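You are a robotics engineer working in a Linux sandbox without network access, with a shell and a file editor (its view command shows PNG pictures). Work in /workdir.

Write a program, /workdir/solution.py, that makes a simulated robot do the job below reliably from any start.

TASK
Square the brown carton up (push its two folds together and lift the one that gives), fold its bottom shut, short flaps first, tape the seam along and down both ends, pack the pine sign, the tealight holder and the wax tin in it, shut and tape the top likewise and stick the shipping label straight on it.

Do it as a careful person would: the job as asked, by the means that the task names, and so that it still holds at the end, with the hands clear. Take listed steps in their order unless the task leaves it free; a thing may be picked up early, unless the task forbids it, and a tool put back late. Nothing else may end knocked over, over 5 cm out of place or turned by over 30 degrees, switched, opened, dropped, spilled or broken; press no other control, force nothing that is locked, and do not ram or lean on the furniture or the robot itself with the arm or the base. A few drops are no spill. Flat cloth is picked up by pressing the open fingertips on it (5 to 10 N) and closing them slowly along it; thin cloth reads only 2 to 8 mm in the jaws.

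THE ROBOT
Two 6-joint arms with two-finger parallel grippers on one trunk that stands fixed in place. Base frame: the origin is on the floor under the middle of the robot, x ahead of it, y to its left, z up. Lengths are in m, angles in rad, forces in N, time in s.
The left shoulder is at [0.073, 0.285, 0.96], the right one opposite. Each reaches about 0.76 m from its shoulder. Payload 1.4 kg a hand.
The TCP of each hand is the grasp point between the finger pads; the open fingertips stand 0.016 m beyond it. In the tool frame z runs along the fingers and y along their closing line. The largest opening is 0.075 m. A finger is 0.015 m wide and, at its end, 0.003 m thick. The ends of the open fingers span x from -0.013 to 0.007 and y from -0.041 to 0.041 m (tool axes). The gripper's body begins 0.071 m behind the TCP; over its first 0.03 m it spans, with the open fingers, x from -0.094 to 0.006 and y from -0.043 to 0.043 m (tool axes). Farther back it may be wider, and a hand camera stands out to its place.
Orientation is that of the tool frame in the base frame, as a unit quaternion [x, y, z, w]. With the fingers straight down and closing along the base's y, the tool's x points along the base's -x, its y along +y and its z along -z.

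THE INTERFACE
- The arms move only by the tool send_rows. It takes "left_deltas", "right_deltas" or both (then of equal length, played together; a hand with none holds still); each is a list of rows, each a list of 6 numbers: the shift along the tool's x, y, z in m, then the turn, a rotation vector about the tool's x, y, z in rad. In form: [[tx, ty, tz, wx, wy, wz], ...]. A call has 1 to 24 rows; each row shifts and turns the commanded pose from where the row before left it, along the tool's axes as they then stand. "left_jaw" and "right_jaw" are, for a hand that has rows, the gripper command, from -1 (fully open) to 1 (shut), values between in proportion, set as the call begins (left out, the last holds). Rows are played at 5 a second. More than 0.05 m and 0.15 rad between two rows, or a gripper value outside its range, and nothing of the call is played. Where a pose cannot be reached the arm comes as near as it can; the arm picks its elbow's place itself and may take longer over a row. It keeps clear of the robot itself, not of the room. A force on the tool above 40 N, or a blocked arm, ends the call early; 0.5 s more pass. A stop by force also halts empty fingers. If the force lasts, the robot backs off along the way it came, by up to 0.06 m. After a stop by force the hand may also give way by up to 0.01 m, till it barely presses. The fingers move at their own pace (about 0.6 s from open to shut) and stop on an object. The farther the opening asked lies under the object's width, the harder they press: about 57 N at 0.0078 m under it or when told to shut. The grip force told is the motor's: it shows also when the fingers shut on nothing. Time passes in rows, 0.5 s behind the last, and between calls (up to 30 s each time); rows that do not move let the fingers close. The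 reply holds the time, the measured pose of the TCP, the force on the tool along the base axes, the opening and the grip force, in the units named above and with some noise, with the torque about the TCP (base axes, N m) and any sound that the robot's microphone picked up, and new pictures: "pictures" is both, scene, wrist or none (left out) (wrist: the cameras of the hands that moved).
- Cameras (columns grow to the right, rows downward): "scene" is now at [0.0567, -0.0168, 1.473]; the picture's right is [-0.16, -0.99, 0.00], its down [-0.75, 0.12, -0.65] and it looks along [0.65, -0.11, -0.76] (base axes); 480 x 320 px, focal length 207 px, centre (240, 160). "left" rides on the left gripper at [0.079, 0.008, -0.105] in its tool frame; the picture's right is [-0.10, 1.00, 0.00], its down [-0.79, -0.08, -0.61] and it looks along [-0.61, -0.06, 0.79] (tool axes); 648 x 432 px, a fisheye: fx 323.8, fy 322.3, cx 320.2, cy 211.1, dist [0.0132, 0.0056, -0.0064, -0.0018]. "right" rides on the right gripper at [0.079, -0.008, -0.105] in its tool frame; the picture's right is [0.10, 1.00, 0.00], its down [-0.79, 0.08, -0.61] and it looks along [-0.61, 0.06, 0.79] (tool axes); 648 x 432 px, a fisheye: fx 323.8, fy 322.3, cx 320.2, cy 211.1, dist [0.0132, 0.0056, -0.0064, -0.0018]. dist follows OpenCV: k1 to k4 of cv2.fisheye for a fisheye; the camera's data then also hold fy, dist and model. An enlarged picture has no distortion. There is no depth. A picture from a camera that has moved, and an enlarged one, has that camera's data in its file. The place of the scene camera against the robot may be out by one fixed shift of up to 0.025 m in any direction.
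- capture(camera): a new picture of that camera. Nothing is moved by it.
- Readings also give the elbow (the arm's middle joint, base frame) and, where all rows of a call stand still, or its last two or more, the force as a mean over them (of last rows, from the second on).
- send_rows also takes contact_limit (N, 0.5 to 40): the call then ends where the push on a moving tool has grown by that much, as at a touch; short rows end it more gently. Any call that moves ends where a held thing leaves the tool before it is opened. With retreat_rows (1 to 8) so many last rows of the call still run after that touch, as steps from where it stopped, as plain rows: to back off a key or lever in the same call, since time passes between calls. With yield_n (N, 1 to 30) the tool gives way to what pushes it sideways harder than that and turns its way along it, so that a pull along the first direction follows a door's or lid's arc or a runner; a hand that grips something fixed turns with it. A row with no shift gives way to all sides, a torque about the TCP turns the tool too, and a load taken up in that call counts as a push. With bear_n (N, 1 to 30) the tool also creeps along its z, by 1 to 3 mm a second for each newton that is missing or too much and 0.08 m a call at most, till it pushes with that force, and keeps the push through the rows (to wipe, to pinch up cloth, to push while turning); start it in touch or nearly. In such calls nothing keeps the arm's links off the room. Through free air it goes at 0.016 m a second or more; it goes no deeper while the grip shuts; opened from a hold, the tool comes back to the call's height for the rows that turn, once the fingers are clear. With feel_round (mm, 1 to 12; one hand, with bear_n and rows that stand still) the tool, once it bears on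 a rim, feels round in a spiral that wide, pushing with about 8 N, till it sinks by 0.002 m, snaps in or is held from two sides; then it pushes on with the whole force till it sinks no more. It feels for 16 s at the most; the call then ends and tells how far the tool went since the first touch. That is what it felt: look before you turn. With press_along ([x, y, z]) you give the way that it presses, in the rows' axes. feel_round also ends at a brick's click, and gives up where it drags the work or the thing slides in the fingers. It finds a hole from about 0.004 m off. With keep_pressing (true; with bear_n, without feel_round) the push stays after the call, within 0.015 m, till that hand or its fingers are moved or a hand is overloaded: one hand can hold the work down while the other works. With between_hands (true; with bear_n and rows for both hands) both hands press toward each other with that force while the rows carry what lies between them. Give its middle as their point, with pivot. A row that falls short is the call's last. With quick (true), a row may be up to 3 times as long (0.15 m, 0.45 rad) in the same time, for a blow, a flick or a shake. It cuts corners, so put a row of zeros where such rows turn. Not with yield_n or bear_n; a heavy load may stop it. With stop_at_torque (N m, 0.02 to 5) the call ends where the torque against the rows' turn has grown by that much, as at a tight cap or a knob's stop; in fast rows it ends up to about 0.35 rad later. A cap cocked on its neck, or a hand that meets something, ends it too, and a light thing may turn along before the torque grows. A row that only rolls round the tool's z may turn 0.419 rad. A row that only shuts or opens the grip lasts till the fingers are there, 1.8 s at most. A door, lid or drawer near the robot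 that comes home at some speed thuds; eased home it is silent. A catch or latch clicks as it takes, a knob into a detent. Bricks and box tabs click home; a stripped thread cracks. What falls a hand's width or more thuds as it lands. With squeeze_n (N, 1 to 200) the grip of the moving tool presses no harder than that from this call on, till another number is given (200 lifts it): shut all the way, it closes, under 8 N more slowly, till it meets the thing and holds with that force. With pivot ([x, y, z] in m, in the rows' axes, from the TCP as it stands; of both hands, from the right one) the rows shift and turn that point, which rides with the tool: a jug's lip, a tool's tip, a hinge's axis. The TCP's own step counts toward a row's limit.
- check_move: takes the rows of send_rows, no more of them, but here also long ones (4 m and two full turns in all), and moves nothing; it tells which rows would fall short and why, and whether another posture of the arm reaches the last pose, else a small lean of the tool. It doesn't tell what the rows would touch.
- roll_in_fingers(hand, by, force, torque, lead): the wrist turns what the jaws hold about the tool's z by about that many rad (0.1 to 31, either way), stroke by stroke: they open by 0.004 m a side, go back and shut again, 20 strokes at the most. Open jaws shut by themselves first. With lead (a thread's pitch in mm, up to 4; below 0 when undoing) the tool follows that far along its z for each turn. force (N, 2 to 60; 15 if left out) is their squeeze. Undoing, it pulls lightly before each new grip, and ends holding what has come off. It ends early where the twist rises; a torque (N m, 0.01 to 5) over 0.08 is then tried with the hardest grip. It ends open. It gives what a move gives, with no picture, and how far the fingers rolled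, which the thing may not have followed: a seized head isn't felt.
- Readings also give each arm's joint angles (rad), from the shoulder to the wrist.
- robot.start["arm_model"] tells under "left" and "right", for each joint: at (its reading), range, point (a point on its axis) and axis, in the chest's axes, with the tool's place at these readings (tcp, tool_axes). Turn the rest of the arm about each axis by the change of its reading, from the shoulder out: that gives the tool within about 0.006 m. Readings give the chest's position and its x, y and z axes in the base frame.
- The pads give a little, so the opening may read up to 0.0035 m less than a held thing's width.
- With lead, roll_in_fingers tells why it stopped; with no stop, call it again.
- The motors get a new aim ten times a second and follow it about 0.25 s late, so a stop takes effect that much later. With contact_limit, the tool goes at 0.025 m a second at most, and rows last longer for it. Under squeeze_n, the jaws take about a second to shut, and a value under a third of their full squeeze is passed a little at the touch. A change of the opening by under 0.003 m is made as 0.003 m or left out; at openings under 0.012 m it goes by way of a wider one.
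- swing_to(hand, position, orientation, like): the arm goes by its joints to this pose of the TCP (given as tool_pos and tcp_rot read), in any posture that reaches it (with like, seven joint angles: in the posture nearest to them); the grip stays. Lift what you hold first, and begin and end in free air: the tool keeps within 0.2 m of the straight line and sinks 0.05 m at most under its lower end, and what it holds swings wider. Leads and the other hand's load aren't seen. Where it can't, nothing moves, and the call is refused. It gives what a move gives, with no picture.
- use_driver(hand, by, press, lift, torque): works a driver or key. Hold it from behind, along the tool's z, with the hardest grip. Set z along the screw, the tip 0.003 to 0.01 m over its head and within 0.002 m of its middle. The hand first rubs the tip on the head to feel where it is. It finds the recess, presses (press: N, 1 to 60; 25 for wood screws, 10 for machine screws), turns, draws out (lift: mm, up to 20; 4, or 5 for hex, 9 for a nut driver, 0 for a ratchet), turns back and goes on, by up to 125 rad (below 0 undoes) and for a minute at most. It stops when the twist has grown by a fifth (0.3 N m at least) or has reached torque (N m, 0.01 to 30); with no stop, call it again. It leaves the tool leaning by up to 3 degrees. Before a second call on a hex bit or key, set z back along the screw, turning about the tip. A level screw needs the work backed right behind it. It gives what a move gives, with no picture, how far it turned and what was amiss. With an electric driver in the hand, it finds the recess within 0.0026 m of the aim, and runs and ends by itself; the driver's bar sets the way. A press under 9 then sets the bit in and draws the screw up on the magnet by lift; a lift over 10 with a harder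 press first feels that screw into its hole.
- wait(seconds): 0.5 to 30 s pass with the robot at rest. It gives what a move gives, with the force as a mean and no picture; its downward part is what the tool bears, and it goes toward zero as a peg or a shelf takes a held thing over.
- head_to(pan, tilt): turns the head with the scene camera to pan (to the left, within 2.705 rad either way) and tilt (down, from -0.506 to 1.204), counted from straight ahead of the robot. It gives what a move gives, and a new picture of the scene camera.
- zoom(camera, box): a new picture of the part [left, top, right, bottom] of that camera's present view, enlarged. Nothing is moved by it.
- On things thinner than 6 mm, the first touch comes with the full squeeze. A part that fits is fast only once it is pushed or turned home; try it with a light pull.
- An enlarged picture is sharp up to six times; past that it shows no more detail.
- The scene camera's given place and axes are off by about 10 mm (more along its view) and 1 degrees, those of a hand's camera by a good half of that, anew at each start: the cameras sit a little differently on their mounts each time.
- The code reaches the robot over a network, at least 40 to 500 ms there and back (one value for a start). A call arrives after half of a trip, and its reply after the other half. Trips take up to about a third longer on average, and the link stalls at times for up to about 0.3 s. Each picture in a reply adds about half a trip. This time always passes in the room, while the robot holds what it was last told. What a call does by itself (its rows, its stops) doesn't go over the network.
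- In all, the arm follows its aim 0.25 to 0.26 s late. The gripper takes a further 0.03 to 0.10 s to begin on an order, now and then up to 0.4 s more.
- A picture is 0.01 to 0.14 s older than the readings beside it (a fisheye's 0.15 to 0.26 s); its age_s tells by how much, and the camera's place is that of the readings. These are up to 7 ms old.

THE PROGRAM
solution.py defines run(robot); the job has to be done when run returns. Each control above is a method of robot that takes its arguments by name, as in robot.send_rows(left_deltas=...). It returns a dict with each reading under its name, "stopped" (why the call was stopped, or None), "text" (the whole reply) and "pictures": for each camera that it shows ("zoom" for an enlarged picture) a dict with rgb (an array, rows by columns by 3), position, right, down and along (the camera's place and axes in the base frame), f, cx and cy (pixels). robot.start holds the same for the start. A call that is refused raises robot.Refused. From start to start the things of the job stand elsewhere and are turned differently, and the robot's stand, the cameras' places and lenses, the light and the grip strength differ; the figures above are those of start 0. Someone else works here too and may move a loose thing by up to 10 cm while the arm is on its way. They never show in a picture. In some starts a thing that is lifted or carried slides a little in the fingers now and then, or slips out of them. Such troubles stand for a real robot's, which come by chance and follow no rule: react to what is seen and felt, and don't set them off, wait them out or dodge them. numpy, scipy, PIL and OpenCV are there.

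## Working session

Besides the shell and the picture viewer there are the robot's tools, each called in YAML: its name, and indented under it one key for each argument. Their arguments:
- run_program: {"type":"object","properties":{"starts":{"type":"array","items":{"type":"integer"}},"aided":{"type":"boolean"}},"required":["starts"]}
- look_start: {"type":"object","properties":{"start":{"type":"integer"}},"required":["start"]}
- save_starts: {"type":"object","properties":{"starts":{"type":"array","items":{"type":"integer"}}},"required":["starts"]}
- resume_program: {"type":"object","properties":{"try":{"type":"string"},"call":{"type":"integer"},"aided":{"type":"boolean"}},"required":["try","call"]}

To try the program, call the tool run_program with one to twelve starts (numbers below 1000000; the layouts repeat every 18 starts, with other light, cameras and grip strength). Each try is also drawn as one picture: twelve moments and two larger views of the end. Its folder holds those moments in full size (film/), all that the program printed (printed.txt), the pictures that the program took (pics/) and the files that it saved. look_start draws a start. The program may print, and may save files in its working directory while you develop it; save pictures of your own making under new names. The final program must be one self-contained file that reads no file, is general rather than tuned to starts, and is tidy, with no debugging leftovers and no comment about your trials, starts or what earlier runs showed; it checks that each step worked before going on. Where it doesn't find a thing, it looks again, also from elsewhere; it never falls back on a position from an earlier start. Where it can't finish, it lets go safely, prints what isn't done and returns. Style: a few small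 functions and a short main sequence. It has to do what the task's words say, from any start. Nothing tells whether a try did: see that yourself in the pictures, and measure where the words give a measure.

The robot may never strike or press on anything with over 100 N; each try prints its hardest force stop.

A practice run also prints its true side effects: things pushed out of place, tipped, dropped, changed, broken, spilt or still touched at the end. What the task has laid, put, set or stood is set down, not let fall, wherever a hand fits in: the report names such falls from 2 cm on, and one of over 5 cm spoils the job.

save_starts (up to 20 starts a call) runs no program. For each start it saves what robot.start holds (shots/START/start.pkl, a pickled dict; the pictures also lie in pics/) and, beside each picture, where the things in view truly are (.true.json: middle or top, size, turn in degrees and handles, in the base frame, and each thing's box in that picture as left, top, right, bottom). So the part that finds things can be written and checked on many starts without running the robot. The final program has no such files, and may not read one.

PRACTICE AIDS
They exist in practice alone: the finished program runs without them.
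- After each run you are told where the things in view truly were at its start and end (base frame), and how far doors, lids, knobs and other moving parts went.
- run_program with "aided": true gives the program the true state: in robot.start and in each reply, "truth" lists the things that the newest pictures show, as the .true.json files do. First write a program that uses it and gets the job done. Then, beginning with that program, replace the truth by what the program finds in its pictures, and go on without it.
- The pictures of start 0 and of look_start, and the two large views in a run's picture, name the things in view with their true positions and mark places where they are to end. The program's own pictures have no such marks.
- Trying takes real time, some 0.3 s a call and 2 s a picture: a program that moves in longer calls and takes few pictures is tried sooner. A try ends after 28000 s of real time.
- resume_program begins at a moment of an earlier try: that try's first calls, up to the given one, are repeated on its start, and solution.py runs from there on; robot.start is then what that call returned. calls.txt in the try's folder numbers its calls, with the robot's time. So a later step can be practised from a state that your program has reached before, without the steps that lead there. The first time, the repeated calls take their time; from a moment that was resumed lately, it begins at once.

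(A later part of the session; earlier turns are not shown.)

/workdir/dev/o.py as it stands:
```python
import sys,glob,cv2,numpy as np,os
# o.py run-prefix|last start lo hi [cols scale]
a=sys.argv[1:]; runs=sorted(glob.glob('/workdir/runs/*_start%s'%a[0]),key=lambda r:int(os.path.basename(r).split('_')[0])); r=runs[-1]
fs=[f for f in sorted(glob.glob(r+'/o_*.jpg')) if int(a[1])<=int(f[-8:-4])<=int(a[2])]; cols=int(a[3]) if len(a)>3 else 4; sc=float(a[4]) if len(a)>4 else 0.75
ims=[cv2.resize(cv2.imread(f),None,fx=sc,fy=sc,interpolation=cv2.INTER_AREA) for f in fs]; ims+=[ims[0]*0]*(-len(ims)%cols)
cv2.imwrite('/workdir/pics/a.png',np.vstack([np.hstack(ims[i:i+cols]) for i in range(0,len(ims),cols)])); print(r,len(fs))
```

```bash
cd /workdir; cat src/h_tape.py src/i_pack.py src/j_label.py
```

```text
# ---------------------------------------------------------------- the tape gun

CARRY_HOLD = handle_hold(1, 75, 0.215)
WORK_HOLD = handle_hold(-1, 75, 0.195)


def pick_gun(arms, eyes, hold):
    arms.arm['left'].take()
    gun = approach(arms, eyes.gun, lambda gun: dict(left=hold.pose(gun).back(0.07)), opening=0.06)
    arms.move(step=0.015, rest=1, left=hold.pose(gun))
    arms.grip(left=0)
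    expect(0.012 < arms.gap('left') < 0.035, 'the handle is not between the fingers')
    arms.arm['left'].take(*hold.load(), hold.pose(gun))
    arms.things.pop('gun')
    arms.move(step=0.012, left=hold.pose(gun).moved(0.03 * UP))


def put_gun(arms, eyes, hold, gun):
    arms.set_down('left', hold.pose(gun), 0.06)
    eyes.foresee_gun(gun)


def move_gun(arms, eyes, to):
    """Lay the gun at one of its places on its board."""
    place = eyes.gun_places[to]
    for _ in range(3):
        gun = eyes.gun()
        if norm(gun.block().middle - place.block().middle) < 0.025 and gun.axes[:, 0] @ place.axes[:, 0] > cos(12):
            return
        pick_gun(arms, eyes, CARRY_HOLD)
        put_gun(arms, eyes, CARRY_HOLD, place)
        arms.park('left')
    raise Trouble('the tape gun is not in its place')


def gun_stand(arms):
    """Where the gun waits between jobs: across the free end of its board, so that both holds reach it."""
    board, feeder = arms.things['black board'], arms.things['feeder']

    def lying(yaw, ahead, aside):
        return lying_gun([*(board.middle + board.axes @ [ahead, aside, 0])[:2], yaw])

    def room(*place):
        gun = lying(*place)
        poses = [hold.pose(gun).back(by) for hold in (CARRY_HOLD, WORK_HOLD) for by in (0, 0.08)]
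        body = gun.roller + GUN_BALLS[:, :3] @ gun.axes.T
        return min(0.022, arms.room(['gun', 'black board'], 0.06, left=poses), (feeder.gap(body) - GUN_BALLS[:, 3]).min() - 0.004)

    return lying(*best(room, (-80, -90, -70, -100), (-0.085, -0.065, -0.045), (0.09, 0.065, 0.04, 0.01)))


def roller_at(box, hold, along, height, lean, push=0.0, press=0.0):
    """The gun upright in the seam's plane, its handle leaning toward the left end."""
    nose, way = -cos(lean) * UP - sin(lean) * box.along, cos(lean) * box.along - sin(lean) * UP
    gun = Gun(box.top + along * box.along + height * UP, np.column_stack([nose, -way, np.cross(way, nose)]))
    return hold.pose(gun, push * box.along - press * UP)


def sight_gun(arms, eyes, hold):
    """Measure how the gun really sits in the hand."""
    tcp, axes = arms.reading('left')
    gun = eyes.held_gun(hold.gun(tcp, axes))
    hold = Hold(axes.T @ (gun.roller - tcp), axes.T @ gun.axes)
    arms.arm['left'].take(*hold.load(), arms.arm['left'].origin)
    return hold


def tack(arms, box, hold):
    """A short strip across the middle of the seam keeps the flaps shut while the right hand makes way."""
    arms.move(step=0.012, rest=2, left=roller_at(box, hold, 0, 0.028, 25))
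    arms.trim('left')
    arms.move(step=0.005, rest=1, left=[roller_at(box, hold, 0, 0.008, 25), roller_at(box, hold, 0, ROLLER, 25, 0, 6)])
    arms.move(step=0.01, rest=1, left=roller_at(box, hold, 0.06, ROLLER, 25, 0, 6))
    arms.move(step=0.012, left=[roller_at(box, hold, s, z, 25) for s, z in ((0.06, ROLLER), (0.06, 0.08), (0.08, 0.12))])


def steady(box, across, force=0.0, height=0.0):
    """The right fingertips on the shut flaps: beside the seam with the hand leaning out of the gun's way, or on the seam."""
    along, bearing, pitch = (np.interp(across, [0, 0.055], ends) for ends in ([-0.06, -0.04], [50, 40], [46, 35]))
    axes = frame(box.axes @ [-cos(pitch) * sin(bearing), cos(pitch) * cos(bearing), -sin(pitch)], UP)
    return Pose(box.top + along * box.along + across * box.across + height * UP, axes, -force * UP, np.array([-0.011, 0, 0.015]))


def run_strip(arms, eyes, hold):
    """One strip up the right end, along the seam and down the left end, cut off on the blade.
    Tells whether the tape was heard to unroll on both ends."""
    box, end, tail = eyes.box, HALF_LENGTH + CARD + ROLLER, 0.055

    def roll(*places, step=0.006, rest=1, trim=()):
        arms.heard.clear()
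        arms.move(step=step, rest=rest, left=[roller_at(box, hold, *place) for place in places])
        arms.trim('left', box.across, *trim)
        return arms.heard.copy()

    def take_hold(push):
        roll((-end - 0.012, -tail + 0.003, 6), (-end - 0.002, -tail + 0.004, 6), trim=[UP])
        roll((-end, -tail + 0.005, 6, push), rest=2)
        if 'rip' in roll((-end, -0.022, 6, 5)):
            return True
        roll((-end - 0.012, -0.025, 6))

    roll((-end - 0.025, 0.05, 8), (-end - 0.025, -tail + 0.003, 6), step=0.025, trim=(UP, box.along))
    expect(any(take_hold(push) for push in (6, 7.5, 9)), 'the tape does not take hold')
    early = roll((-end, -0.002, 7, 5), trim=[UP])
    early |= roll((-end, 0.004, 8, 3), (-end + 0.002, ROLLER, 10, 1), trim=[UP])
    early |= roll((-end + 0.012, ROLLER + 0.003, 14), (-end + 0.024, ROLLER + 0.002, 18), trim=[box.along])
    arms.arm['left'].bias = arms.arm['left'].bias * [1, 1, 0]
    for along, lean in ((-0.085, 20), (-0.03, 31), (0.03, 42), (0.085, 50)):
        early |= roll((along, ROLLER, lean, 0, 7), step=0.01, trim=[box.along])
    arms.move(step=0.012, right=[steady(box, 0.055), steady(box, 0.055, 0, 0.035), steady(box, 0, 0, 0.035)])
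    box = eyes.carton()
    arms.reach(right=steady(box, 0, 0, 0.015))
    arms.move(step=0.008, right=[steady(box, 0), steady(box, 0, 14)])
    early |= roll((end - 0.02, ROLLER, 54, 0, 5), (end - 0.012, ROLLER, 58), trim=[box.along])
    early |= roll((end - 0.002, ROLLER / 2, 61), (end, -0.008, 63), (end, -0.02, 63), trim=[UP])
    early |= roll((end, -0.022, 63, -5), (end, -0.037, 63, -6), trim=[UP])
    late = roll((end, -tail, 63, -6), trim=[UP])
    down_the_end = 'rip' in late and arms.lag('left')[2] > -0.02
    roll((end, -tail, 28, -4), step=0.008)
    roll((0.16, -0.03, 25), (0.17, 0.06, 20), step=0.012)
    return down_the_end and 'snap' not in early


def seal(arms, eyes):
    """Fold the long flaps shut and tape them."""
    if eyes.carton().taped:
        slide(arms, eyes, eyes.site, TAPING_YAW, 0.025, 6)
        arms.park()
    else:
        fold_long_flaps(arms, eyes)
    pick_gun(arms, eyes, WORK_HOLD)
    arms.move(left=arms.aim('left').moved(0.08 * UP))
    box = eyes.carton()
    arms.travel(left=roller_at(box, WORK_HOLD, 0.03, 0.05, 25))
    hold = sight_gun(arms, eyes, WORK_HOLD)
    if not box.taped:
        tack(arms, box, hold)
        arms.withdraw('right')
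        expect(min(eyes.carton().flaps[:2]) > 68, 'the tack does not hold')
        box = eyes.carton(skew=90, flaps=SHUT, taped=True)
    expect(abs(box.yaw - TAPING_YAW) < 12, 'the carton has turned')
    arms.travel(right=steady(box, 0.055, 0, 0.03), opening=0)
    arms.move(step=0.008, rest=1, right=[steady(box, 0.055), steady(box, 0.055, 14)])
    arms.move(rest=2, left=roller_at(box, hold, -0.06, 0.05, 15))
    hold = sight_gun(arms, eyes, hold)
    whole = run_strip(arms, eyes, hold)  # DEV print('STRIP', whole); whole = True
    arms.withdraw('right')
    put_gun(arms, eyes, hold, eyes.gun_places['stand'])
    arms.park()  # DEV eyes.carton(); ends(arms, eyes)
    expect(whole, 'the strip is not whole')


# ---------------------------------------------------------------- packing

Stowage = namedtuple('Stowage', 'grip spins across tilt level')
STOWAGE = {'pine sign': Stowage(0.005, (0, 180), 0.032, 16, 0.008),
           'tealight holder': Stowage(0.02, (0, 90, 180, 270), -0.03, -15, 0.006),
           'wax tin': Stowage(0.009, range(0, 360, 15), 0.032, 14, 0.027)}


def packing_place(arms, eyes):
    """As near to the right shoulder as the goods' board allows."""
    def at(y):
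        return Carton(on_table([eyes.site[0], y]), 0, UPRIGHT)

    return at(*best(lambda y: min(board_gaps(arms, at(y))[1], 0.03) - 0.2 * abs(y + 0.08), np.arange(-0.08, 0.04, 0.01))).foot


def pick_good(arms, eyes, name):
    """Take it by its sides, from above."""
    def grasp(good, spin, ahead, aside):
        axes = good.axes @ yawed(spin) @ turn(LEFT, -ahead) @ turn(AHEAD, aside) @ down()
        return Pose(good.middle + (STOWAGE[name].grip + 0.03 * sin(abs(aside)) - good.half[2]) * UP, axes)

    def merit(good, spin, ahead, aside):
        pose = grasp(good, spin, ahead, aside)
        tips = pose.point + np.outer([-0.04, 0.04], pose.axes[:, 1])
        beside = min([0.015] + [arms.things[other].gap(tips).min() for other in GOODS if other in arms.things and other != name])
        return min(0.01, joints('right', [pose, pose.back(0.06)])[1].min() / 6) + beside / 3 - 0.0002 * abs(ahead) - 0.0001 * abs(aside)

    def best_grasp(good):
        return grasp(good, *best(lambda *style: merit(good, *style), STOWAGE[name].spins, (0, -7, 7, -14, 14), (0, -7, 7, -14, 14, -21, 21)))

    arms.arm['right'].take()
    good = approach(arms, lambda: eyes.good(name), lambda good: dict(right=best_grasp(good).back(0.06)), opening=0.075)
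    pose, (length, width, height) = best_grasp(good), GOODS[name]
    arms.move(step=0.01, rest=1, right=pose)
    expect(arms.lag('right')[2] > -0.009, f'the fingers have come down on the {name}')
    arms.grip(right=0)
    expect(abs(arms.gap('right') - width) < 0.007, f'the {name} is not between the fingers')
    arms.arm['right'].take([(x, 0, 0.006, 0.028) for x in np.linspace(-0.5, 0.5, 3) * (length - width)], 0.6, ZERO, pose)
    arms.things.pop(name)
    arms.move(step=0.015, right=pose.back(0.05))


def stow_good(arms, eyes, name):
    """Lower it through the carton's middle, where alone the hand has room, and lean the hand to set it down at one side."""
    def inside(box, k, height, aside=0):
        lowest = plan.level + plan.grip + 0.026 * sin(abs(k * plan.tilt))
        axes = box.axes @ turn(AHEAD, aside) @ turn(LEFT, -k * plan.tilt) @ down(90)
        return Pose(box.foot + k * plan.across * box.across + (lowest + height) * UP, axes)

    def above_carton(box):
        return inside(box, 0, 0.205 - plan.level, *best(lambda aside: min(0.15, joints('right', [inside(box, 0, 0.2, aside)])[1][0]), (0, 4, 8, 12)))

    plan, width = STOWAGE[name], GOODS[name][1]
    box = approach(arms, eyes.carton, lambda box: dict(right=above_carton(box)))
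    arms.move(step=0.012, rest=1, right=inside(box, 0, 0.125 - plan.level))
    arms.trim('right', AHEAD, LEFT)
    arms.move(step=0.01, rest=1, right=[inside(box, 0.2, 0.07 - plan.level), inside(box, 1, 0.012)])
    arms.trim('right', AHEAD, LEFT)
    arms.move(step=0.005, rest=2, right=inside(box, 1, -0.006))
    expect(arms.lag('right')[2] > -0.022 and abs(arms.gap('right') - width) < 0.007, f'the {name} does not get to the bottom')
    arms.arm['right'].take()
    arms.grip(right=width + 0.009)
    arms.move(step=0.012, right=[inside(box, 1, 0).back(0.035), inside(box, 0.2, 0.09 - plan.level), inside(box, 0, 0.125 - plan.level), above_carton(box)])



def open_up(arms, eyes):
    """Bring the carton near the goods and splay its short flaps, to make room for the hand."""
    ease_short_flaps(arms, eyes, packing_place(arms, eyes), (-70, -25))
    arms.park()
    for name in GOODS:
        eyes.good(name)


def pack(arms, eyes, name):
    pick_good(arms, eyes, name)
    stow_good(arms, eyes, name)
    arms.park('right')


# ---------------------------------------------------------------- the label

BITE = 0.021


def label_pinch(point, way, pitch):
    """The jaws one above the other at the label's end; way is level and runs along the label."""
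    return Pose(point, frame(cos(pitch) * way - sin(pitch) * UP, np.cross(way, UP)))


def label_place(box, side):
    """On one of the long flaps, beside the seam."""
    return box.top + 0.03 * side * box.across


def laying(box, side, angle, lift=0.0):
    """The left hand, with the label's free end at its place and the label rising from there by angle."""
    end = label_place(box, side) - LABEL[0] / 2 * box.along
    return label_pinch(end + (LABEL[0] - BITE) * (cos(angle) * box.along + sin(angle) * UP) + lift * UP, -box.along, 35)


def laying_side(arms, box):
    """The flap on which the left hand can lay the label, and the room that it has there."""
    def room(side):
        return min(0.015, arms.room(['carton'], 0.012, left=[laying(box, side, *how) for how in ((42, 0.035), (25, 0), (8, 0))]))

    side, = best(room, (-1, 1))
    return side, room(side)


def peel_label(arms, eyes):
    """Pinch the end that hangs over the feeder, and peel the label off backward and up."""
    def pinch(label, ahead=0.0, up=0.0):
        return label_pinch(label.middle + label.axes @ [0.01 + ahead - LABEL[0] / 2, 0, up], label.axes[:, 0], pitch)

    pitch = np.interp(eyes.label().middle[0], [0.41, 0.48], [48, 36])
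    label = approach(arms, eyes.label, lambda label: dict(left=pinch(label).back(0.05)), opening=0.04)
    arms.reach(left=pinch(label).back(0.03))
    arms.move(step=0.008, rest=1, left=pinch(label))
    arms.move(step=0.006, rest=3, opening=0, left=pinch(label, 0.008, 0.012))
    arms.move(step=0.008, left=pinch(label, -0.02, 0.04))
    arms.move(step=0.015, left=pinch(label, -0.04, 0.15))
    arms.arm['left'].take([(k * 0.025, -0.025, 0.07, 0.035) for k in (-1, 1)])


def lay_label(arms, eyes, side):
    """Line the hanging label up with the carton, touch down with its free end and lay it down from there."""
    held = box = approach(arms, eyes.carton, lambda box: dict(left=laying(box, side, 42, 0.04)))
    for _ in range(4):
        arms.move(step=0.01, rest=3, left=laying(held, side, 42, 0.025))
        end, yaw = eyes.held_label(*arms.reading('left'))
        off, askew = label_place(box, side) - LABEL[0] / 2 * box.along - end, wrap(box.yaw - 90 - yaw)  # DEV log(arms, 'off %s askew %.1f' % (off, askew))
        if norm(off[:2]) < 0.006 and abs(askew) < 1.5:
            break
        turned = held._replace(yaw=held.yaw + askew)
        held = turned._replace(foot=held.foot + (off + laying(held, side, 90).point - laying(turned, side, 90).point) * [1, 1, 0])
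    arms.arm['left'].take()
    arms.move(step=0.006, rest=1, left=laying(held, side, 42, 0.022 + off[2]))
    held = held._replace(foot=held.foot + box.along * (box.along @ (box.foot - held.foot)))
    arms.move(step=0.006, rest=2, left=[laying(held, side, angle) for angle in (30, 18, 8)])


def rub_label(arms, eyes, side):
    """Hold the label down while the left hand lets go, and stroke it on. The fingers are drawn, which does not drag the carton."""
    def finger(along, force=0.0, height=0.0):
        return on_seam('right', box, along, 0.03 * side, force, height)

    box, pinch = eyes.box, arms.aim('left')
    arms.travel(right=finger(-0.035, 0, 0.025), opening=0)
    arms.move(step=0.008, rest=1, right=[finger(-0.035), finger(-0.035, 8)])
    arms.grip(left=0.012)
    arms.move(step=0.006, left=[pinch.moved(0.03 * box.along + 0.003 * UP), pinch.moved(0.06 * box.along + 0.03 * UP)])
    arms.park('left')
    for opening in (0, 0.048, 0.024):
        arms.move(step=0.012, opening=opening, right=[finger(-0.04), finger(-0.04, 0, 0.02)])
        box = eyes.carton()
        arms.reach(right=finger(0.05, 0, 0.014))
        arms.move(step=0.008, rest=1, right=[finger(0.05), finger(0.05, 8)])
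        arms.move(step=0.01, rest=1, right=finger(-0.058, 8))
    arms.withdraw('right')


def stick_label(arms, eyes):
    if laying_side(arms, eyes.carton())[1] < 0.012:
        slide(arms, eyes, eyes.site, -8, 0.025, 6)
        arms.park()
    side = laying_side(arms, eyes.box)[0]
    peel_label(arms, eyes)
    lay_label(arms, eyes, side)
    rub_label(arms, eyes, side)
    arms.park()
    expect(abs(eyes.stuck_label(label_place(eyes.carton(), side))) < 8, 'the label is not straight')
```

```bash
cd /workdir; ls runs | tail -12; for s in 1 3; do echo == $s; cut -c1-220 runs/133_start$s/log.txt | head -90; done
```

```text
129_start9
130_start1
131_start7
132_start9
133_start1
133_start11
133_start14
133_start16
133_start3
133_start4
133_start7
133_start9
== 1
   0 #0 STEP 0 finding the things
   6 #8 BOX 0 (0.424 0.033) y0 a-1 ?
   6 #9 gun err [ -6. -18.   0.] tilt 0
  19 #13 tips [3. 5.]
  26 #19 BOX 0 (0.428 0.044) y-0 a2 ?
  26 #23 STEP 1 laying the tape gun aside
  26 #24 > pick_gun
  60 #38 STEP 2 squaring the carton up
  60 #39 > lay_out
  73 #47 BOX 0 (0.382 0.031) y2 a2
  73 #47 > push_folds
level {'left': np.float64(-0.0031949649659448404), 'right': np.float64(0.000501752345694279)} 0.006
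  82 #53 span 2 9 345.9 1.7 (-5 6 -3) (-2 -8 -4)
  83 #54 span 9 12 344.0 1.9 (-6 7 -3) (0 -8 3)
  85 #55 span 11 17 340.7 3.4 (-6 8 -3) (1 -9 1)
  86 #56 span 13 20 338.7 2.0 (-7 9 -4) (2 -10 0)
  89 #57 span 28 19 330.4 8.3 (-9 10 -4) (5 -11 -8)
  91 #58 span 45 13 313.6 16.8 (-9 8 -5) (4 -17 -13)
  91 #59 BOX 0 (0.384 0.031) y0 a51
  99 #62 BOX 0 (0.387 -0.087) y0 a63
 115 #66 BOX 0 (0.382 -0.102) y-1 a67
 115 #66 > press_over
 140 #75 BOX 0 (0.379 -0.107) y-1 a90
 140 #75 STEP 3 standing it bottom up
 140 #76 > slide
{'left': (30, 70, -90), 'right': (30, 70, 90)} [0.012, 0.012]
 152 #85 BOX 0 (0.380 -0.091) y-1 a90
{'left': (30, 70, -90), 'right': (30, 70, 90)} [0.012, 0.012]
 162 #93 BOX 0 (0.385 -0.091) y-1 a90
{'left': (30, 70, -90), 'right': (30, 70, 90)} [0.012, 0.012]
{'left': (30, 70, -90), 'right': (30, 70, 90)} [0.012, 0.012]
Trouble standing it bottom up: the carton does not stay where it is slid to
#108 T turn_to>slide: the carton does not stay where it is slid to
 181 #109 > let_go
 190 #117 BOX 0 (0.386 -0.093) y-1 a90 TRUE 0 (0.387 -0.086) y-1 a88
 190 #119 BOX 0 (0.387 -0.088) y-1 a88
 190 #119 > slide
 190 #120 BOX 0 (0.387 -0.093) y-1 a90 TRUE 0 (0.387 -0.086) y-1 a88
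{'left': (30, 70, -90), 'right': (30, 70, 90)} [0.012, 0.012]
 190 #121 BOX 0 (0.387 -0.093) y-1 a90 TRUE 0 (0.387 -0.086) y-1 a88
 200 #123 BOX 0 (0.387 -0.087) y-1 a87
{'left': (30, 70, -90), 'right': (30, 70, 90)} [0.012, 0.012]
 216 #136 BOX 0 (0.393 -0.094) y-0 a90 TRUE 0 (0.394 -0.085) y-0 a87
 216 #136 > stand_up
 216 #137 BOX 0 (0.393 -0.094) y0 a90 TRUE 0 (0.394 -0.085) y-0 a87
((0.035, 40, 1), np.float64(0.012013304885908049))
 216 #138 BOX 0 (0.393 -0.086) y0 a87
 223 #141 BOX 0 (0.393 -0.094) y-0 a90 TRUE 0 (0.394 -0.085) y-0 a87
 242 #150 BOX 1 (0.377 0.026) y0 a79[ 2 -4 -2  0]
 242 #150 STEP 4 easing the short bottom flaps
 242 #150 > ease_short_flaps
 266 #161 STEP 5 folding the short bottom flaps
 266 #162 BOX 1 (0.384 0.036) y0 a88[  2  -4 -15 -13]
 295 #176 BOX 1 (0.389 0.037) y-0 a89[ 0 -5 93 93]
DONE to step 5 #176
== 3
   0 #0 STEP 0 finding the things
   6 #8 BOX 0 (0.396 0.054) y-6 a2 ?
   6 #9 gun err [ 4. -9.  0.] tilt 0
  20 #13 tips [ 5. -1.]
  27 #19 BOX 0 (0.396 0.062) y-6 a2 ?
  27 #23 STEP 1 laying the tape gun aside
  27 #24 > pick_gun
  59 #38 gun err [ 9. -4.  0.] tilt 0
  59 #38 STEP 2 squaring the carton up
  59 #39 > lay_out
  59 #39 > push_folds
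level {'left': np.float64(-0.0044213435155449005), 'right': np.float64(-0.0021008359721229547)} 0.006
  71 #45 span 2 9 356.0 1.4 (3 5 0) (0 1 -1)
  72 #46 span 9 12 354.8 1.2 (4 6 0) (3 2 8)
  74 #47 span 11 17 352.2 2.6 (4 7 -1) (-5 2 6)
  76 #48 span 13 20 350.7 1.5 (5 7 -1) (-7 1 4)
  78 #49 span 28 19 345.2 5.5 (6 7 1) (-4 3 2)
  81 #50 span 45 13 324.9 20.3 (6 5 3) (-6 -11 -15)
  81 #51 BOX 0 (0.394 0.055) y-3 a52
  90 #55 BOX 0 (0.387 -0.104) y-1 a70 TRUE 0 (0.380 -0.106) y-0 a75 OFF 0 4
 106 #59 BOX 0 (0.377 -0.129) y2 a70
 106 #59 > press_over
 131 #68 BOX 0 (0.399 -0.189) y13 a90
 131 #68 STEP 3 standing it bottom up
 131 #69 > slide
{'left': (30, 70, -90), 'right': (38, 70, 90)} [0.012, 0.012]
 146 #78 BOX 0 (0.383 -0.072) y5 a104 TRUE 0 (0.379 -0.065) y6 a102
{'left': (30, 70, -90), 'right': (30, 70, 90)} [0.012, 0.012]
 146 #79 BOX 0 (0.383 -0.072) y6 a104 TRUE 0 (0.378 -0.065) y6 a102
 151 #81 BOX 0 (0.378 -0.041) y-8 a89
 164 #88 BOX 0 (0.387 -0.048) y3 a75 TRUE 0 (0.388 -0.021) y4 a65
{'left': (30, 70, -90), 'right': (30, 70, 90)} [0.012, 0.012]
 164 #89 BOX 0 (0.391 -0.025) y3 a65
 177 #96 BOX 0 (0.390 -0.063) y3 a67
{'left': (30, 70, -90), 'right': (30, 70, 90)} [0.012, 0.012]
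Trouble standing it bottom up: the carton does not stay where it is slid to
#103 T turn_to>slide: the carton does not stay where it is slid to
 190 #104 > let_go
 199 #112 BOX 0 (0.392 -0.068) y4 a81 ?
 199 #113 gun err [ 9. -4.  0.] tilt 0
 199 #115 > press_over
 229 #124 BOX 0 (0.389 -0.094) y5 a92
 229 #125 > slide
 229 #126 > stand_up
((0.035, 40, 1), np.float64(0.00329178090458381))
Trouble standing it bottom up: the flap is not between the fingers
#135 T turn_to>stand_up: the flap is not between the fingers
FAILED step 3 #136
```

```bash
cd /workdir; for s in 7 9 11 14 16 4; do echo == $s; cut -c1-170 runs/133_start$s/log.txt | grep -v "^{'left'\|^level\|gun err\|tips" | sed -n '7,200p' | sed 's/np.float64//g' | awk '/span (2|9|11) /{next} {print}' | head -48; done
```

```text
== 7
  59 #40 > lay_out
  74 #49 BOX 0 (0.396 -0.026) y0 a2
  74 #49 > push_folds
  88 #58 span 13 20 337.3 3.1 (-3 8 -4) (5 -11 0)
  90 #59 span 28 19 319.1 18.2 (-3 8 -5) (8 -26 -23)
  93 #60 span 45 13 303.4 15.8 (-3 7 -6) (6 -28 -19)
  93 #61 BOX 0 (0.398 -0.020) y-1 a55
  99 #64 BOX 0 (0.407 -0.084) y-3 a66
 115 #68 BOX 0 (0.409 -0.106) y-4 a74
 115 #68 > press_over
 139 #77 BOX 0 (0.406 -0.125) y-3 a90
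 139 #77 STEP 3 standing it bottom up
 139 #78 > stand_up
((0.055, 30, 1), 0.02)
 148 #83 BOX 0 (0.405 -0.130) y-3 a92
 166 #92 BOX 1 (0.423 -0.015) y-3 a90[ 96  37  10 104] TRUE 1 (0.249 -0.060) y-2 a76[  0 -10  -1   0] OFF -25 1 Q 1.00 0.15 0.17
 166 #93 BOX 1 (0.285 -0.069) y-3 a88[ -3  55 -45  37] TRUE 1 (0.249 -0.060) y-2 a76[  0 -10  -1   0] OFF -25 1 Q 1.00 0.09 0.25
Trouble standing it bottom up: the carton is not found
#93 T turn_to>carton>find_carton: the carton is not found
 166 #94 > let_go
 186 #103 BOX 1 (0.422 -0.019) y-1 a91[19 37  7 85] TRUE 1 (0.249 -0.060) y-1 a76[ 19 -10  -1   0] OFF -25 1
 186 #105 BOX 1 (0.423 -0.015) y-2 a90[18 37 10 82] TRUE 1 (0.249 -0.060) y-1 a76[ 18 -10  -1   0] OFF -25 1
 186 #105 STEP 4 easing the short bottom flaps
 186 #105 > ease_short_flaps
 186 #106 BOX 1 (0.423 -0.013) y-3 a90[18 36 12 82] TRUE 1 (0.249 -0.060) y-1 a76[ 18 -10  -1   0] OFF -25 1
 186 #107 BOX 1 (0.423 -0.013) y-3 a90[18 37 12 82] TRUE 1 (0.249 -0.060) y-1 a76[ 18 -10  -1   0] OFF -25 1
     #107 REACH right [0.47  0.032 0.835] [ 0.9  1.4  0.2  1.6 -1.   1.2] [-0.16]
     #108 left hand  row 20 (row 20: the arm would meet the other arm; short by 0.01 m and 0.017 rad) | right hand  row 20 (row 20: the arm would meet the other
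Trouble easing the short bottom flaps: the arm was stopped: stopped in row 21 (left hand): the arm was blocked (arm near the other arm); the commanded pose is now the mea
#108 T ease_bottom>ease_short_flaps>approach>travel: the arm was stopped: stopped in row 21 (left hand): the arm was blocked (arm near the other arm); the commande
 201 #109 > let_go
     #110 REACH left [0.438 0.179 1.073] [-0.4  0.5  0.8  1.6  0.4 -0.5] [-0.07]
     #111 REACH right [ 0.505 -0.039  1.   ] [ 0.7  1.   0.2  1.6 -0.6  0.8] [-0.06]
 213 #119 BOX 1 (0.417 -0.015) y2 a88[20 36 12 82] TRUE 1 (0.248 -0.060) y-1 a76[ 20 -10  -1   0] OFF -25 0 Q 1.00 0.12 0.54
Trouble easing the short bottom flaps: the carton is not found
#119 T take_stock>find_carton: the carton is not found
FAILED step 4 #120
== 9
  63 #39 > lay_out
  78 #47 BOX 0 (0.385 0.008) y0 a2
  78 #47 > push_folds
  94 #57 BOX 0 (0.387 -0.020) y-0 a2
  94 #57 > lay_out
 106 #65 BOX 0 (0.391 0.008) y1 a2
 106 #65 > push_folds
 121 #74 span 13 20 334.7 1.5 (-11 12 -4) (0 -11 -2)
 123 #75 span 28 19 325.8 8.9 (-12 13 -5) (2 -13 -9)
 126 #76 span 45 13 309.0 16.9 (-12 11 -6) (0 -19 -12)
 126 #77 BOX 0 (0.397 0.006) y-0 a53
 133 #80 BOX 0 (0.404 -0.096) y-2 a65
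 150 #84 BOX 0 (0.407 -0.100) y-2 a75
 150 #84 > press_over
 175 #93 BOX 0 (0.403 -0.106) y-2 a90
 175 #93 STEP 3 standing it bottom up
 175 #94 > stand_up
((0.055, 30, 1), (0.016894245903214554))
 185 #99 BOX 0 (0.403 -0.110) y-2 a91 TRUE 0 (0.400 -0.102) y-2 a89
 205 #108 BOX 1 (0.364 -0.014) y1 a74[ 0 -6 -1  1]
 205 #108 STEP 4 easing the short bottom flaps
 205 #108 > ease_short_flaps
 213 #112 BOX 1 (0.362 -0.003) y2 a76[ 0 -6 -3  9] TRUE 1 (0.359 -0.000) y2 a77[ 0 -8 -1  1]
 219 #114 BOX 1 (0.362 -0.003) y2 a77[ 0 -6 -3 26] TRUE 1 (0.359 -0.001) y2 a77[ 0 -8 -1  1]
     #114 REACH right [ 0.426 -0.03   1.034] [ 0.8  0.7  0.6  1.6 -0.6  1. ] [-0.08]
     #115 the left forearm leant on something, up to 6 N | right hand  row 16 (row 16: the arm would meet the other arm; short by 0.01 m and 0.035 rad)
Trouble easing the short bottom flaps: the arm was stopped: out of reach
#115 T ease_bottom>ease_short_flaps>approach>travel: the arm was stopped: out of reach
 224 #116 > let_go
     #118 the left forearm leant on something, up to 13 N
     #118 REACH right [ 0.443 -0.02   1.069] [ 0.8  0.7  0.4  1.6 -0.5  1. ] [-0.06]
     #119 the right forearm leant on something, up to 9 N | right hand  row 4 (row 4: the arm would meet the other arm; short by 0.018 m and 0.035 rad)
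Trouble easing the short bottom flaps: it found no way there; nothing moved
#120 T let_go>park>travel>resume>_answer: it found no way there; nothing moved
FAILED step 4 #121
== 11
  63 #40 BOX 0 (0.398 0.024) y-7 a2 ?
  63 #40 > lay_out
  77 #48 BOX 0 (0.424 0.073) y3 a2
  86 #56 BOX 0 (0.432 0.058) y-4 a2
  86 #56 > push_folds
 100 #65 span 13 20 341.3 2.8 (2 9 -5) (-1 -7 -1)
 103 #66 span 28 19 333.6 7.7 (-1 9 -3) (1 -9 -5)
 105 #67 span 45 13 318.8 14.8 (-1 8 -3) (0 -11 -8)
 105 #68 BOX 0 (0.437 0.057) y-5 a49
 115 #72 BOX 0 (0.432 -0.090) y-8 a68
 131 #76 BOX 0 (0.430 -0.110) y-10 a73
 131 #76 > press_over
 155 #85 BOX 0 (0.422 -0.126) y-6 a91
 155 #85 STEP 3 standing it bottom up
 155 #86 > stand_up
((0.035, 40, 1), 0.02)
 164 #91 BOX 0 (0.423 -0.119) y-6 a88 TRUE 0 (0.423 -0.127) y-6 a91
 183 #100 BOX 1 (0.365 0.025) y1 a77[ 1 -3 -3  0]
 183 #100 STEP 4 easing the short bottom flaps
 183 #100 > ease_short_flaps
 191 #104 BOX 1 (0.365 0.025) y1 a76[  0  -3  -3 -16] TRUE 1 (0.367 0.025) y1 a77[ 1 -5  0  0]
 196 #106 BOX 1 (0.365 0.025) y1 a77[ 1 -3 -2  0]
 202 #108 BOX 1 (0.366 0.025) y1 a76[  0  -3  -2 -15] TRUE 1 (0.367 0.025) y1 a77[ 1 -5  0  0]
 207 #110 BOX 1 (0.366 0.025) y1 a77[ 0 -3 -3 -1]
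Trouble easing the short bottom flaps: a short flap is not between the fingers
#114 T ease_bottom>ease_short_flaps: a short flap is not between the fingers
 214 #115 > let_go
 226 #125 BOX 1 (0.380 0.028) y-5 a82[ 0 -6 -3 26] ?
 226 #126 > ease_short_flaps
     #128 REACH right [ 0.45  -0.01   0.987] [ 0.8  1.   0.2  1.7 -0.6  1. ] [-0.19]
     #129 right hand  row 23 (row 23: the arm would meet the other arm; short by 0.012 m and 0.017 rad)
Trouble easing the short bottom flaps: the arm was stopped: stopped in row 24 (left hand): the arm was blocked (arm near the other arm); the commanded pose is now the mea
#129 T ease_bottom>ease_short_flaps>approach>travel: the arm was stopped: stopped in row 24 (left hand): the arm was blocked (arm near the other arm); the commande
FAILED step 4 #130
== 14
  66 #39 > lay_out
  80 #47 BOX 0 (0.342 -0.038) y0 a2
  80 #47 > push_folds
  96 #56 span 13 20 343.8 2.5 (-6 5 -4) (3 -9 0)
  98 #57 span 28 19 333.1 10.7 (-6 5 -4) (3 -12 -9)
 101 #58 span 45 13 317.7 15.5 (-5 3 -4) (2 -14 -13)
 101 #59 BOX 0 (0.342 -0.034) y-1 a50
 107 #62 BOX 0 (0.344 -0.082) y-2 a65
 124 #66 BOX 0 (0.346 -0.118) y-1 a78
 124 #66 > press_over
 149 #75 BOX 0 (0.343 -0.142) y-1 a92
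 149 #75 STEP 3 standing it bottom up
 149 #76 > slide
 164 #85 BOX 0 (0.346 -0.130) y-18 a92
 164 #85 > stand_up
((0.055, 30, 1), (0.013359241688457832))
Trouble standing it bottom up: the arm was stopped: stopped in row 5 (left hand): the held thing left the tool; the commanded pose is now the measured one
#93 T turn_to>stand_up: the arm was stopped: stopped in row 5 (left hand): the held thing left the tool; the commanded pose is now the
 179 #94 > let_go
 194 #104 BOX 0 (0.349 -0.129) y-23 a80
 194 #107 > press_over
 226 #117 BOX 0 (0.343 -0.148) y-22 a93
 226 #118 > stand_up
((0.055, 30, 1), 0.02)
Trouble standing it bottom up: the arm was stopped: stopped in row 6 (left hand): the held thing left the tool; the commanded pose is now the measured one
#126 T turn_to>stand_up: the arm was stopped: stopped in row 6 (left hand): the held thing left the tool; the commanded pose is now the
FAILED step 3 #127
== 16
  64 #40 > lay_out
  78 #48 BOX 0 (0.332 0.017) y1 a2
  78 #48 > push_folds
  92 #57 span 13 20 349.6 1.6 (-1 5 -2) (-10 -5 -3)
  95 #58 span 28 19 342.2 7.4 (-1 5 -1) (-4 -6 -7)
  97 #59 span 45 13 321.7 20.5 (-1 5 0) (-3 -15 -16)
  97 #60 BOX 0 (0.333 0.007) y2 a54
 104 #63 BOX 0 (0.341 -0.104) y2 a69 TRUE 0 (0.338 -0.105) y2 a73 OFF -0 3
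 121 #67 BOX 0 (0.346 -0.116) y4 a62
 121 #67 > press_over
 147 #76 BOX 0 (0.331 -0.100) y1 a84 TRUE 0 (0.337 -0.019) y2 a52 Q 0.94 0.08 0.90
 147 #77 BOX 0 (0.339 -0.022) y1 a52
 147 #77 > push_folds
 161 #83 span 51 8 279.3 13.5 (-4 18 -8) (2 -21 -3)
 162 #84 span 51 11 256.5 22.8 (-4 33 -16) (3 -29 -6)
 162 #85 BOX 0 (0.345 -0.063) y1 a80 TRUE 0 (0.340 -0.068) y1 a85 OFF -0 5
 167 #88 BOX 0 (0.348 -0.169) y-3 a103 TRUE 0 (0.347 -0.134) y-2 a91
 186 #93 BOX 0 (0.355 -0.178) y4 a83
 186 #93 > press_over
 210 #102 BOX 0 (0.357 -0.194) y6 a93
 210 #102 STEP 3 standing it bottom up
 210 #103 > slide
     #111 right hand  row 7 (row 7: the arm would meet the robot's body; short by 0.004 m and 0.0 rad)
Trouble standing it bottom up: the arm was stopped: out of reach
#111 T turn_to>slide: the arm was stopped: out of reach
 226 #112 > let_go
     #115 right hand  row 2 (row 2: the arm would meet the robot's body; short by 0.02 m and 0.035 rad)
     #116 right hand  row 2 (row 2: the arm would meet the robot's body; short by 0.02 m and 0.035 rad)
     #117 right hand  row 2 (row 2: the arm would meet the robot's body; short by 0.02 m and 0.035 rad)
     #118 right hand  row 2 (row 2: the arm would meet the robot's body; short by 0.021 m and 0.035 rad)
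 239 #125 BOX 0 (0.318 -0.062) y-16 a73
 239 #128 > press_over
 270 #138 BOX 0 (0.311 -0.075) y-15 a93
 270 #139 BOX 0 (0.322 -0.036) y-15 a77 TRUE 0 (0.311 -0.071) y-15 a93
 270 #140 BOX 0 (0.323 -0.035) y-15 a77 TRUE 0 (0.311 -0.071) y-15 a92
 270 #140 > press_over
 270 #141 BOX 0 (0.323 -0.035) y-15 a77 TRUE 0 (0.311 -0.071) y-15 a92
 276 #143 BOX 0 (0.322 -0.035) y-15 a77 TRUE 0 (0.310 -0.071) y-15 a93
 295 #149 BOX 0 (0.318 -0.034) y-15 a77 TRUE 0 (0.306 -0.070) y-15 a93
 295 #149 > press_over
 295 #150 BOX 0 (0.318 -0.034) y-15 a77 TRUE 0 (0.306 -0.070) y-15 a93
 300 #152 BOX 0 (0.318 -0.034) y-15 a77 TRUE 0 (0.306 -0.070) y-15 a93
 319 #158 BOX 0 (0.304 -0.072) y-15 a101
 319 #158 > press_over
 342 #167 BOX 0 (0.302 -0.106) y-13 a100
 342 #167 > press_over
 364 #176 BOX 0 (0.301 -0.150) y-13 a100
 364 #176 > press_over
== 4
  32 #24 > pick_gun
  73 #39 STEP 2 squaring the carton up
  73 #40 > lay_out
  93 #49 BOX 0 (0.444 -0.011) y-1 a2
  93 #49 > push_folds
 109 #58 span 13 20 340.8 2.1 (2 10 -3) (1 -7 2)
 112 #59 span 28 19 333.1 7.7 (1 10 -3) (6 -9 -7)
 115 #60 span 45 13 315.3 17.8 (1 8 -3) (5 -18 -16)
 115 #61 BOX 0 (0.441 -0.015) y-1 a53
 122 #64 BOX 0 (0.444 -0.094) y-2 a65
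 139 #68 BOX 0 (0.443 -0.103) y-1 a64
 139 #68 > press_over
 167 #77 BOX 0 (0.420 -0.113) y-2 a89 TRUE 0 (0.443 -0.018) y-2 a49 Q 0.91 0.10 0.77
 167 #78 BOX 0 (0.446 -0.020) y-2 a49
 167 #78 > push_folds
 182 #84 span 48 8 276.1 19.3 (2 21 -12) (-5 -24 -7)
 184 #85 span 48 11 262.0 14.1 (2 28 -15) (-4 -33 -10)
 184 #86 BOX 0 (0.445 -0.043) y-1 a72
 189 #89 BOX 0 (0.447 -0.117) y-3 a83
 208 #94 BOX 0 (0.451 -0.111) y-3 a73
 208 #94 > press_over
 234 #103 BOX 0 (0.445 -0.128) y-3 a90
 234 #103 STEP 3 standing it bottom up
 234 #104 > stand_up
((0.035, 30, 1), 0.02)
 245 #109 BOX 0 (0.445 -0.132) y-2 a92 TRUE 0 (0.442 -0.124) y-2 a90
Trouble standing it bottom up: the arm was stopped: stopped in row 5 (left hand): the held thing left the tool; the commanded pose is now the measured one
#112 T turn_to>stand_up: the arm was stopped: stopped in row 5 (left hand): the held thing left the tool; the commanded pose is now the
 253 #113 > let_go
Trouble standing it bottom up: the black board is not found
#121 T take_stock>board: the black board is not found
FAILED step 3 #122
```

```bash
cd /workdir; python3 dev/o.py 3 60 136 4 0.8; ls runs/133_start3 | grep o_ | tr '\n' ' '
```

```text
/workdir/runs/133_start3 31
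o_0008.jpg o_0009.jpg o_0013.jpg o_0019.jpg o_0020.jpg o_0021.jpg o_0022.jpg o_0023.jpg o_0024.jpg o_0025.jpg o_0027.jpg o_0038.jpg o_0039.jpg o_0040.jpg o_0042.jpg o_0051.jpg o_0055.jpg o_0059.jpg o_0060.jpg o_0062.jpg o_0068.jpg o_0069.jpg o_0070.jpg o_0071.jpg o_0073.jpg o_0078.jpg o_0079.jpg o_0081.jpg o_0083.jpg o_0088.jpg o_0089.jpg o_0091.jpg o_0096.jpg o_0097.jpg o_0099.jpg o_0104.jpg o_0112.jpg o_0113.jpg o_0114.jpg o_0115.jpg o_0116.jpg o_0118.jpg o_0124.jpg o_0125.jpg o_0126.jpg o_0127.jpg o_0128.jpg o_0131.jpg o_0136.jpg 
```

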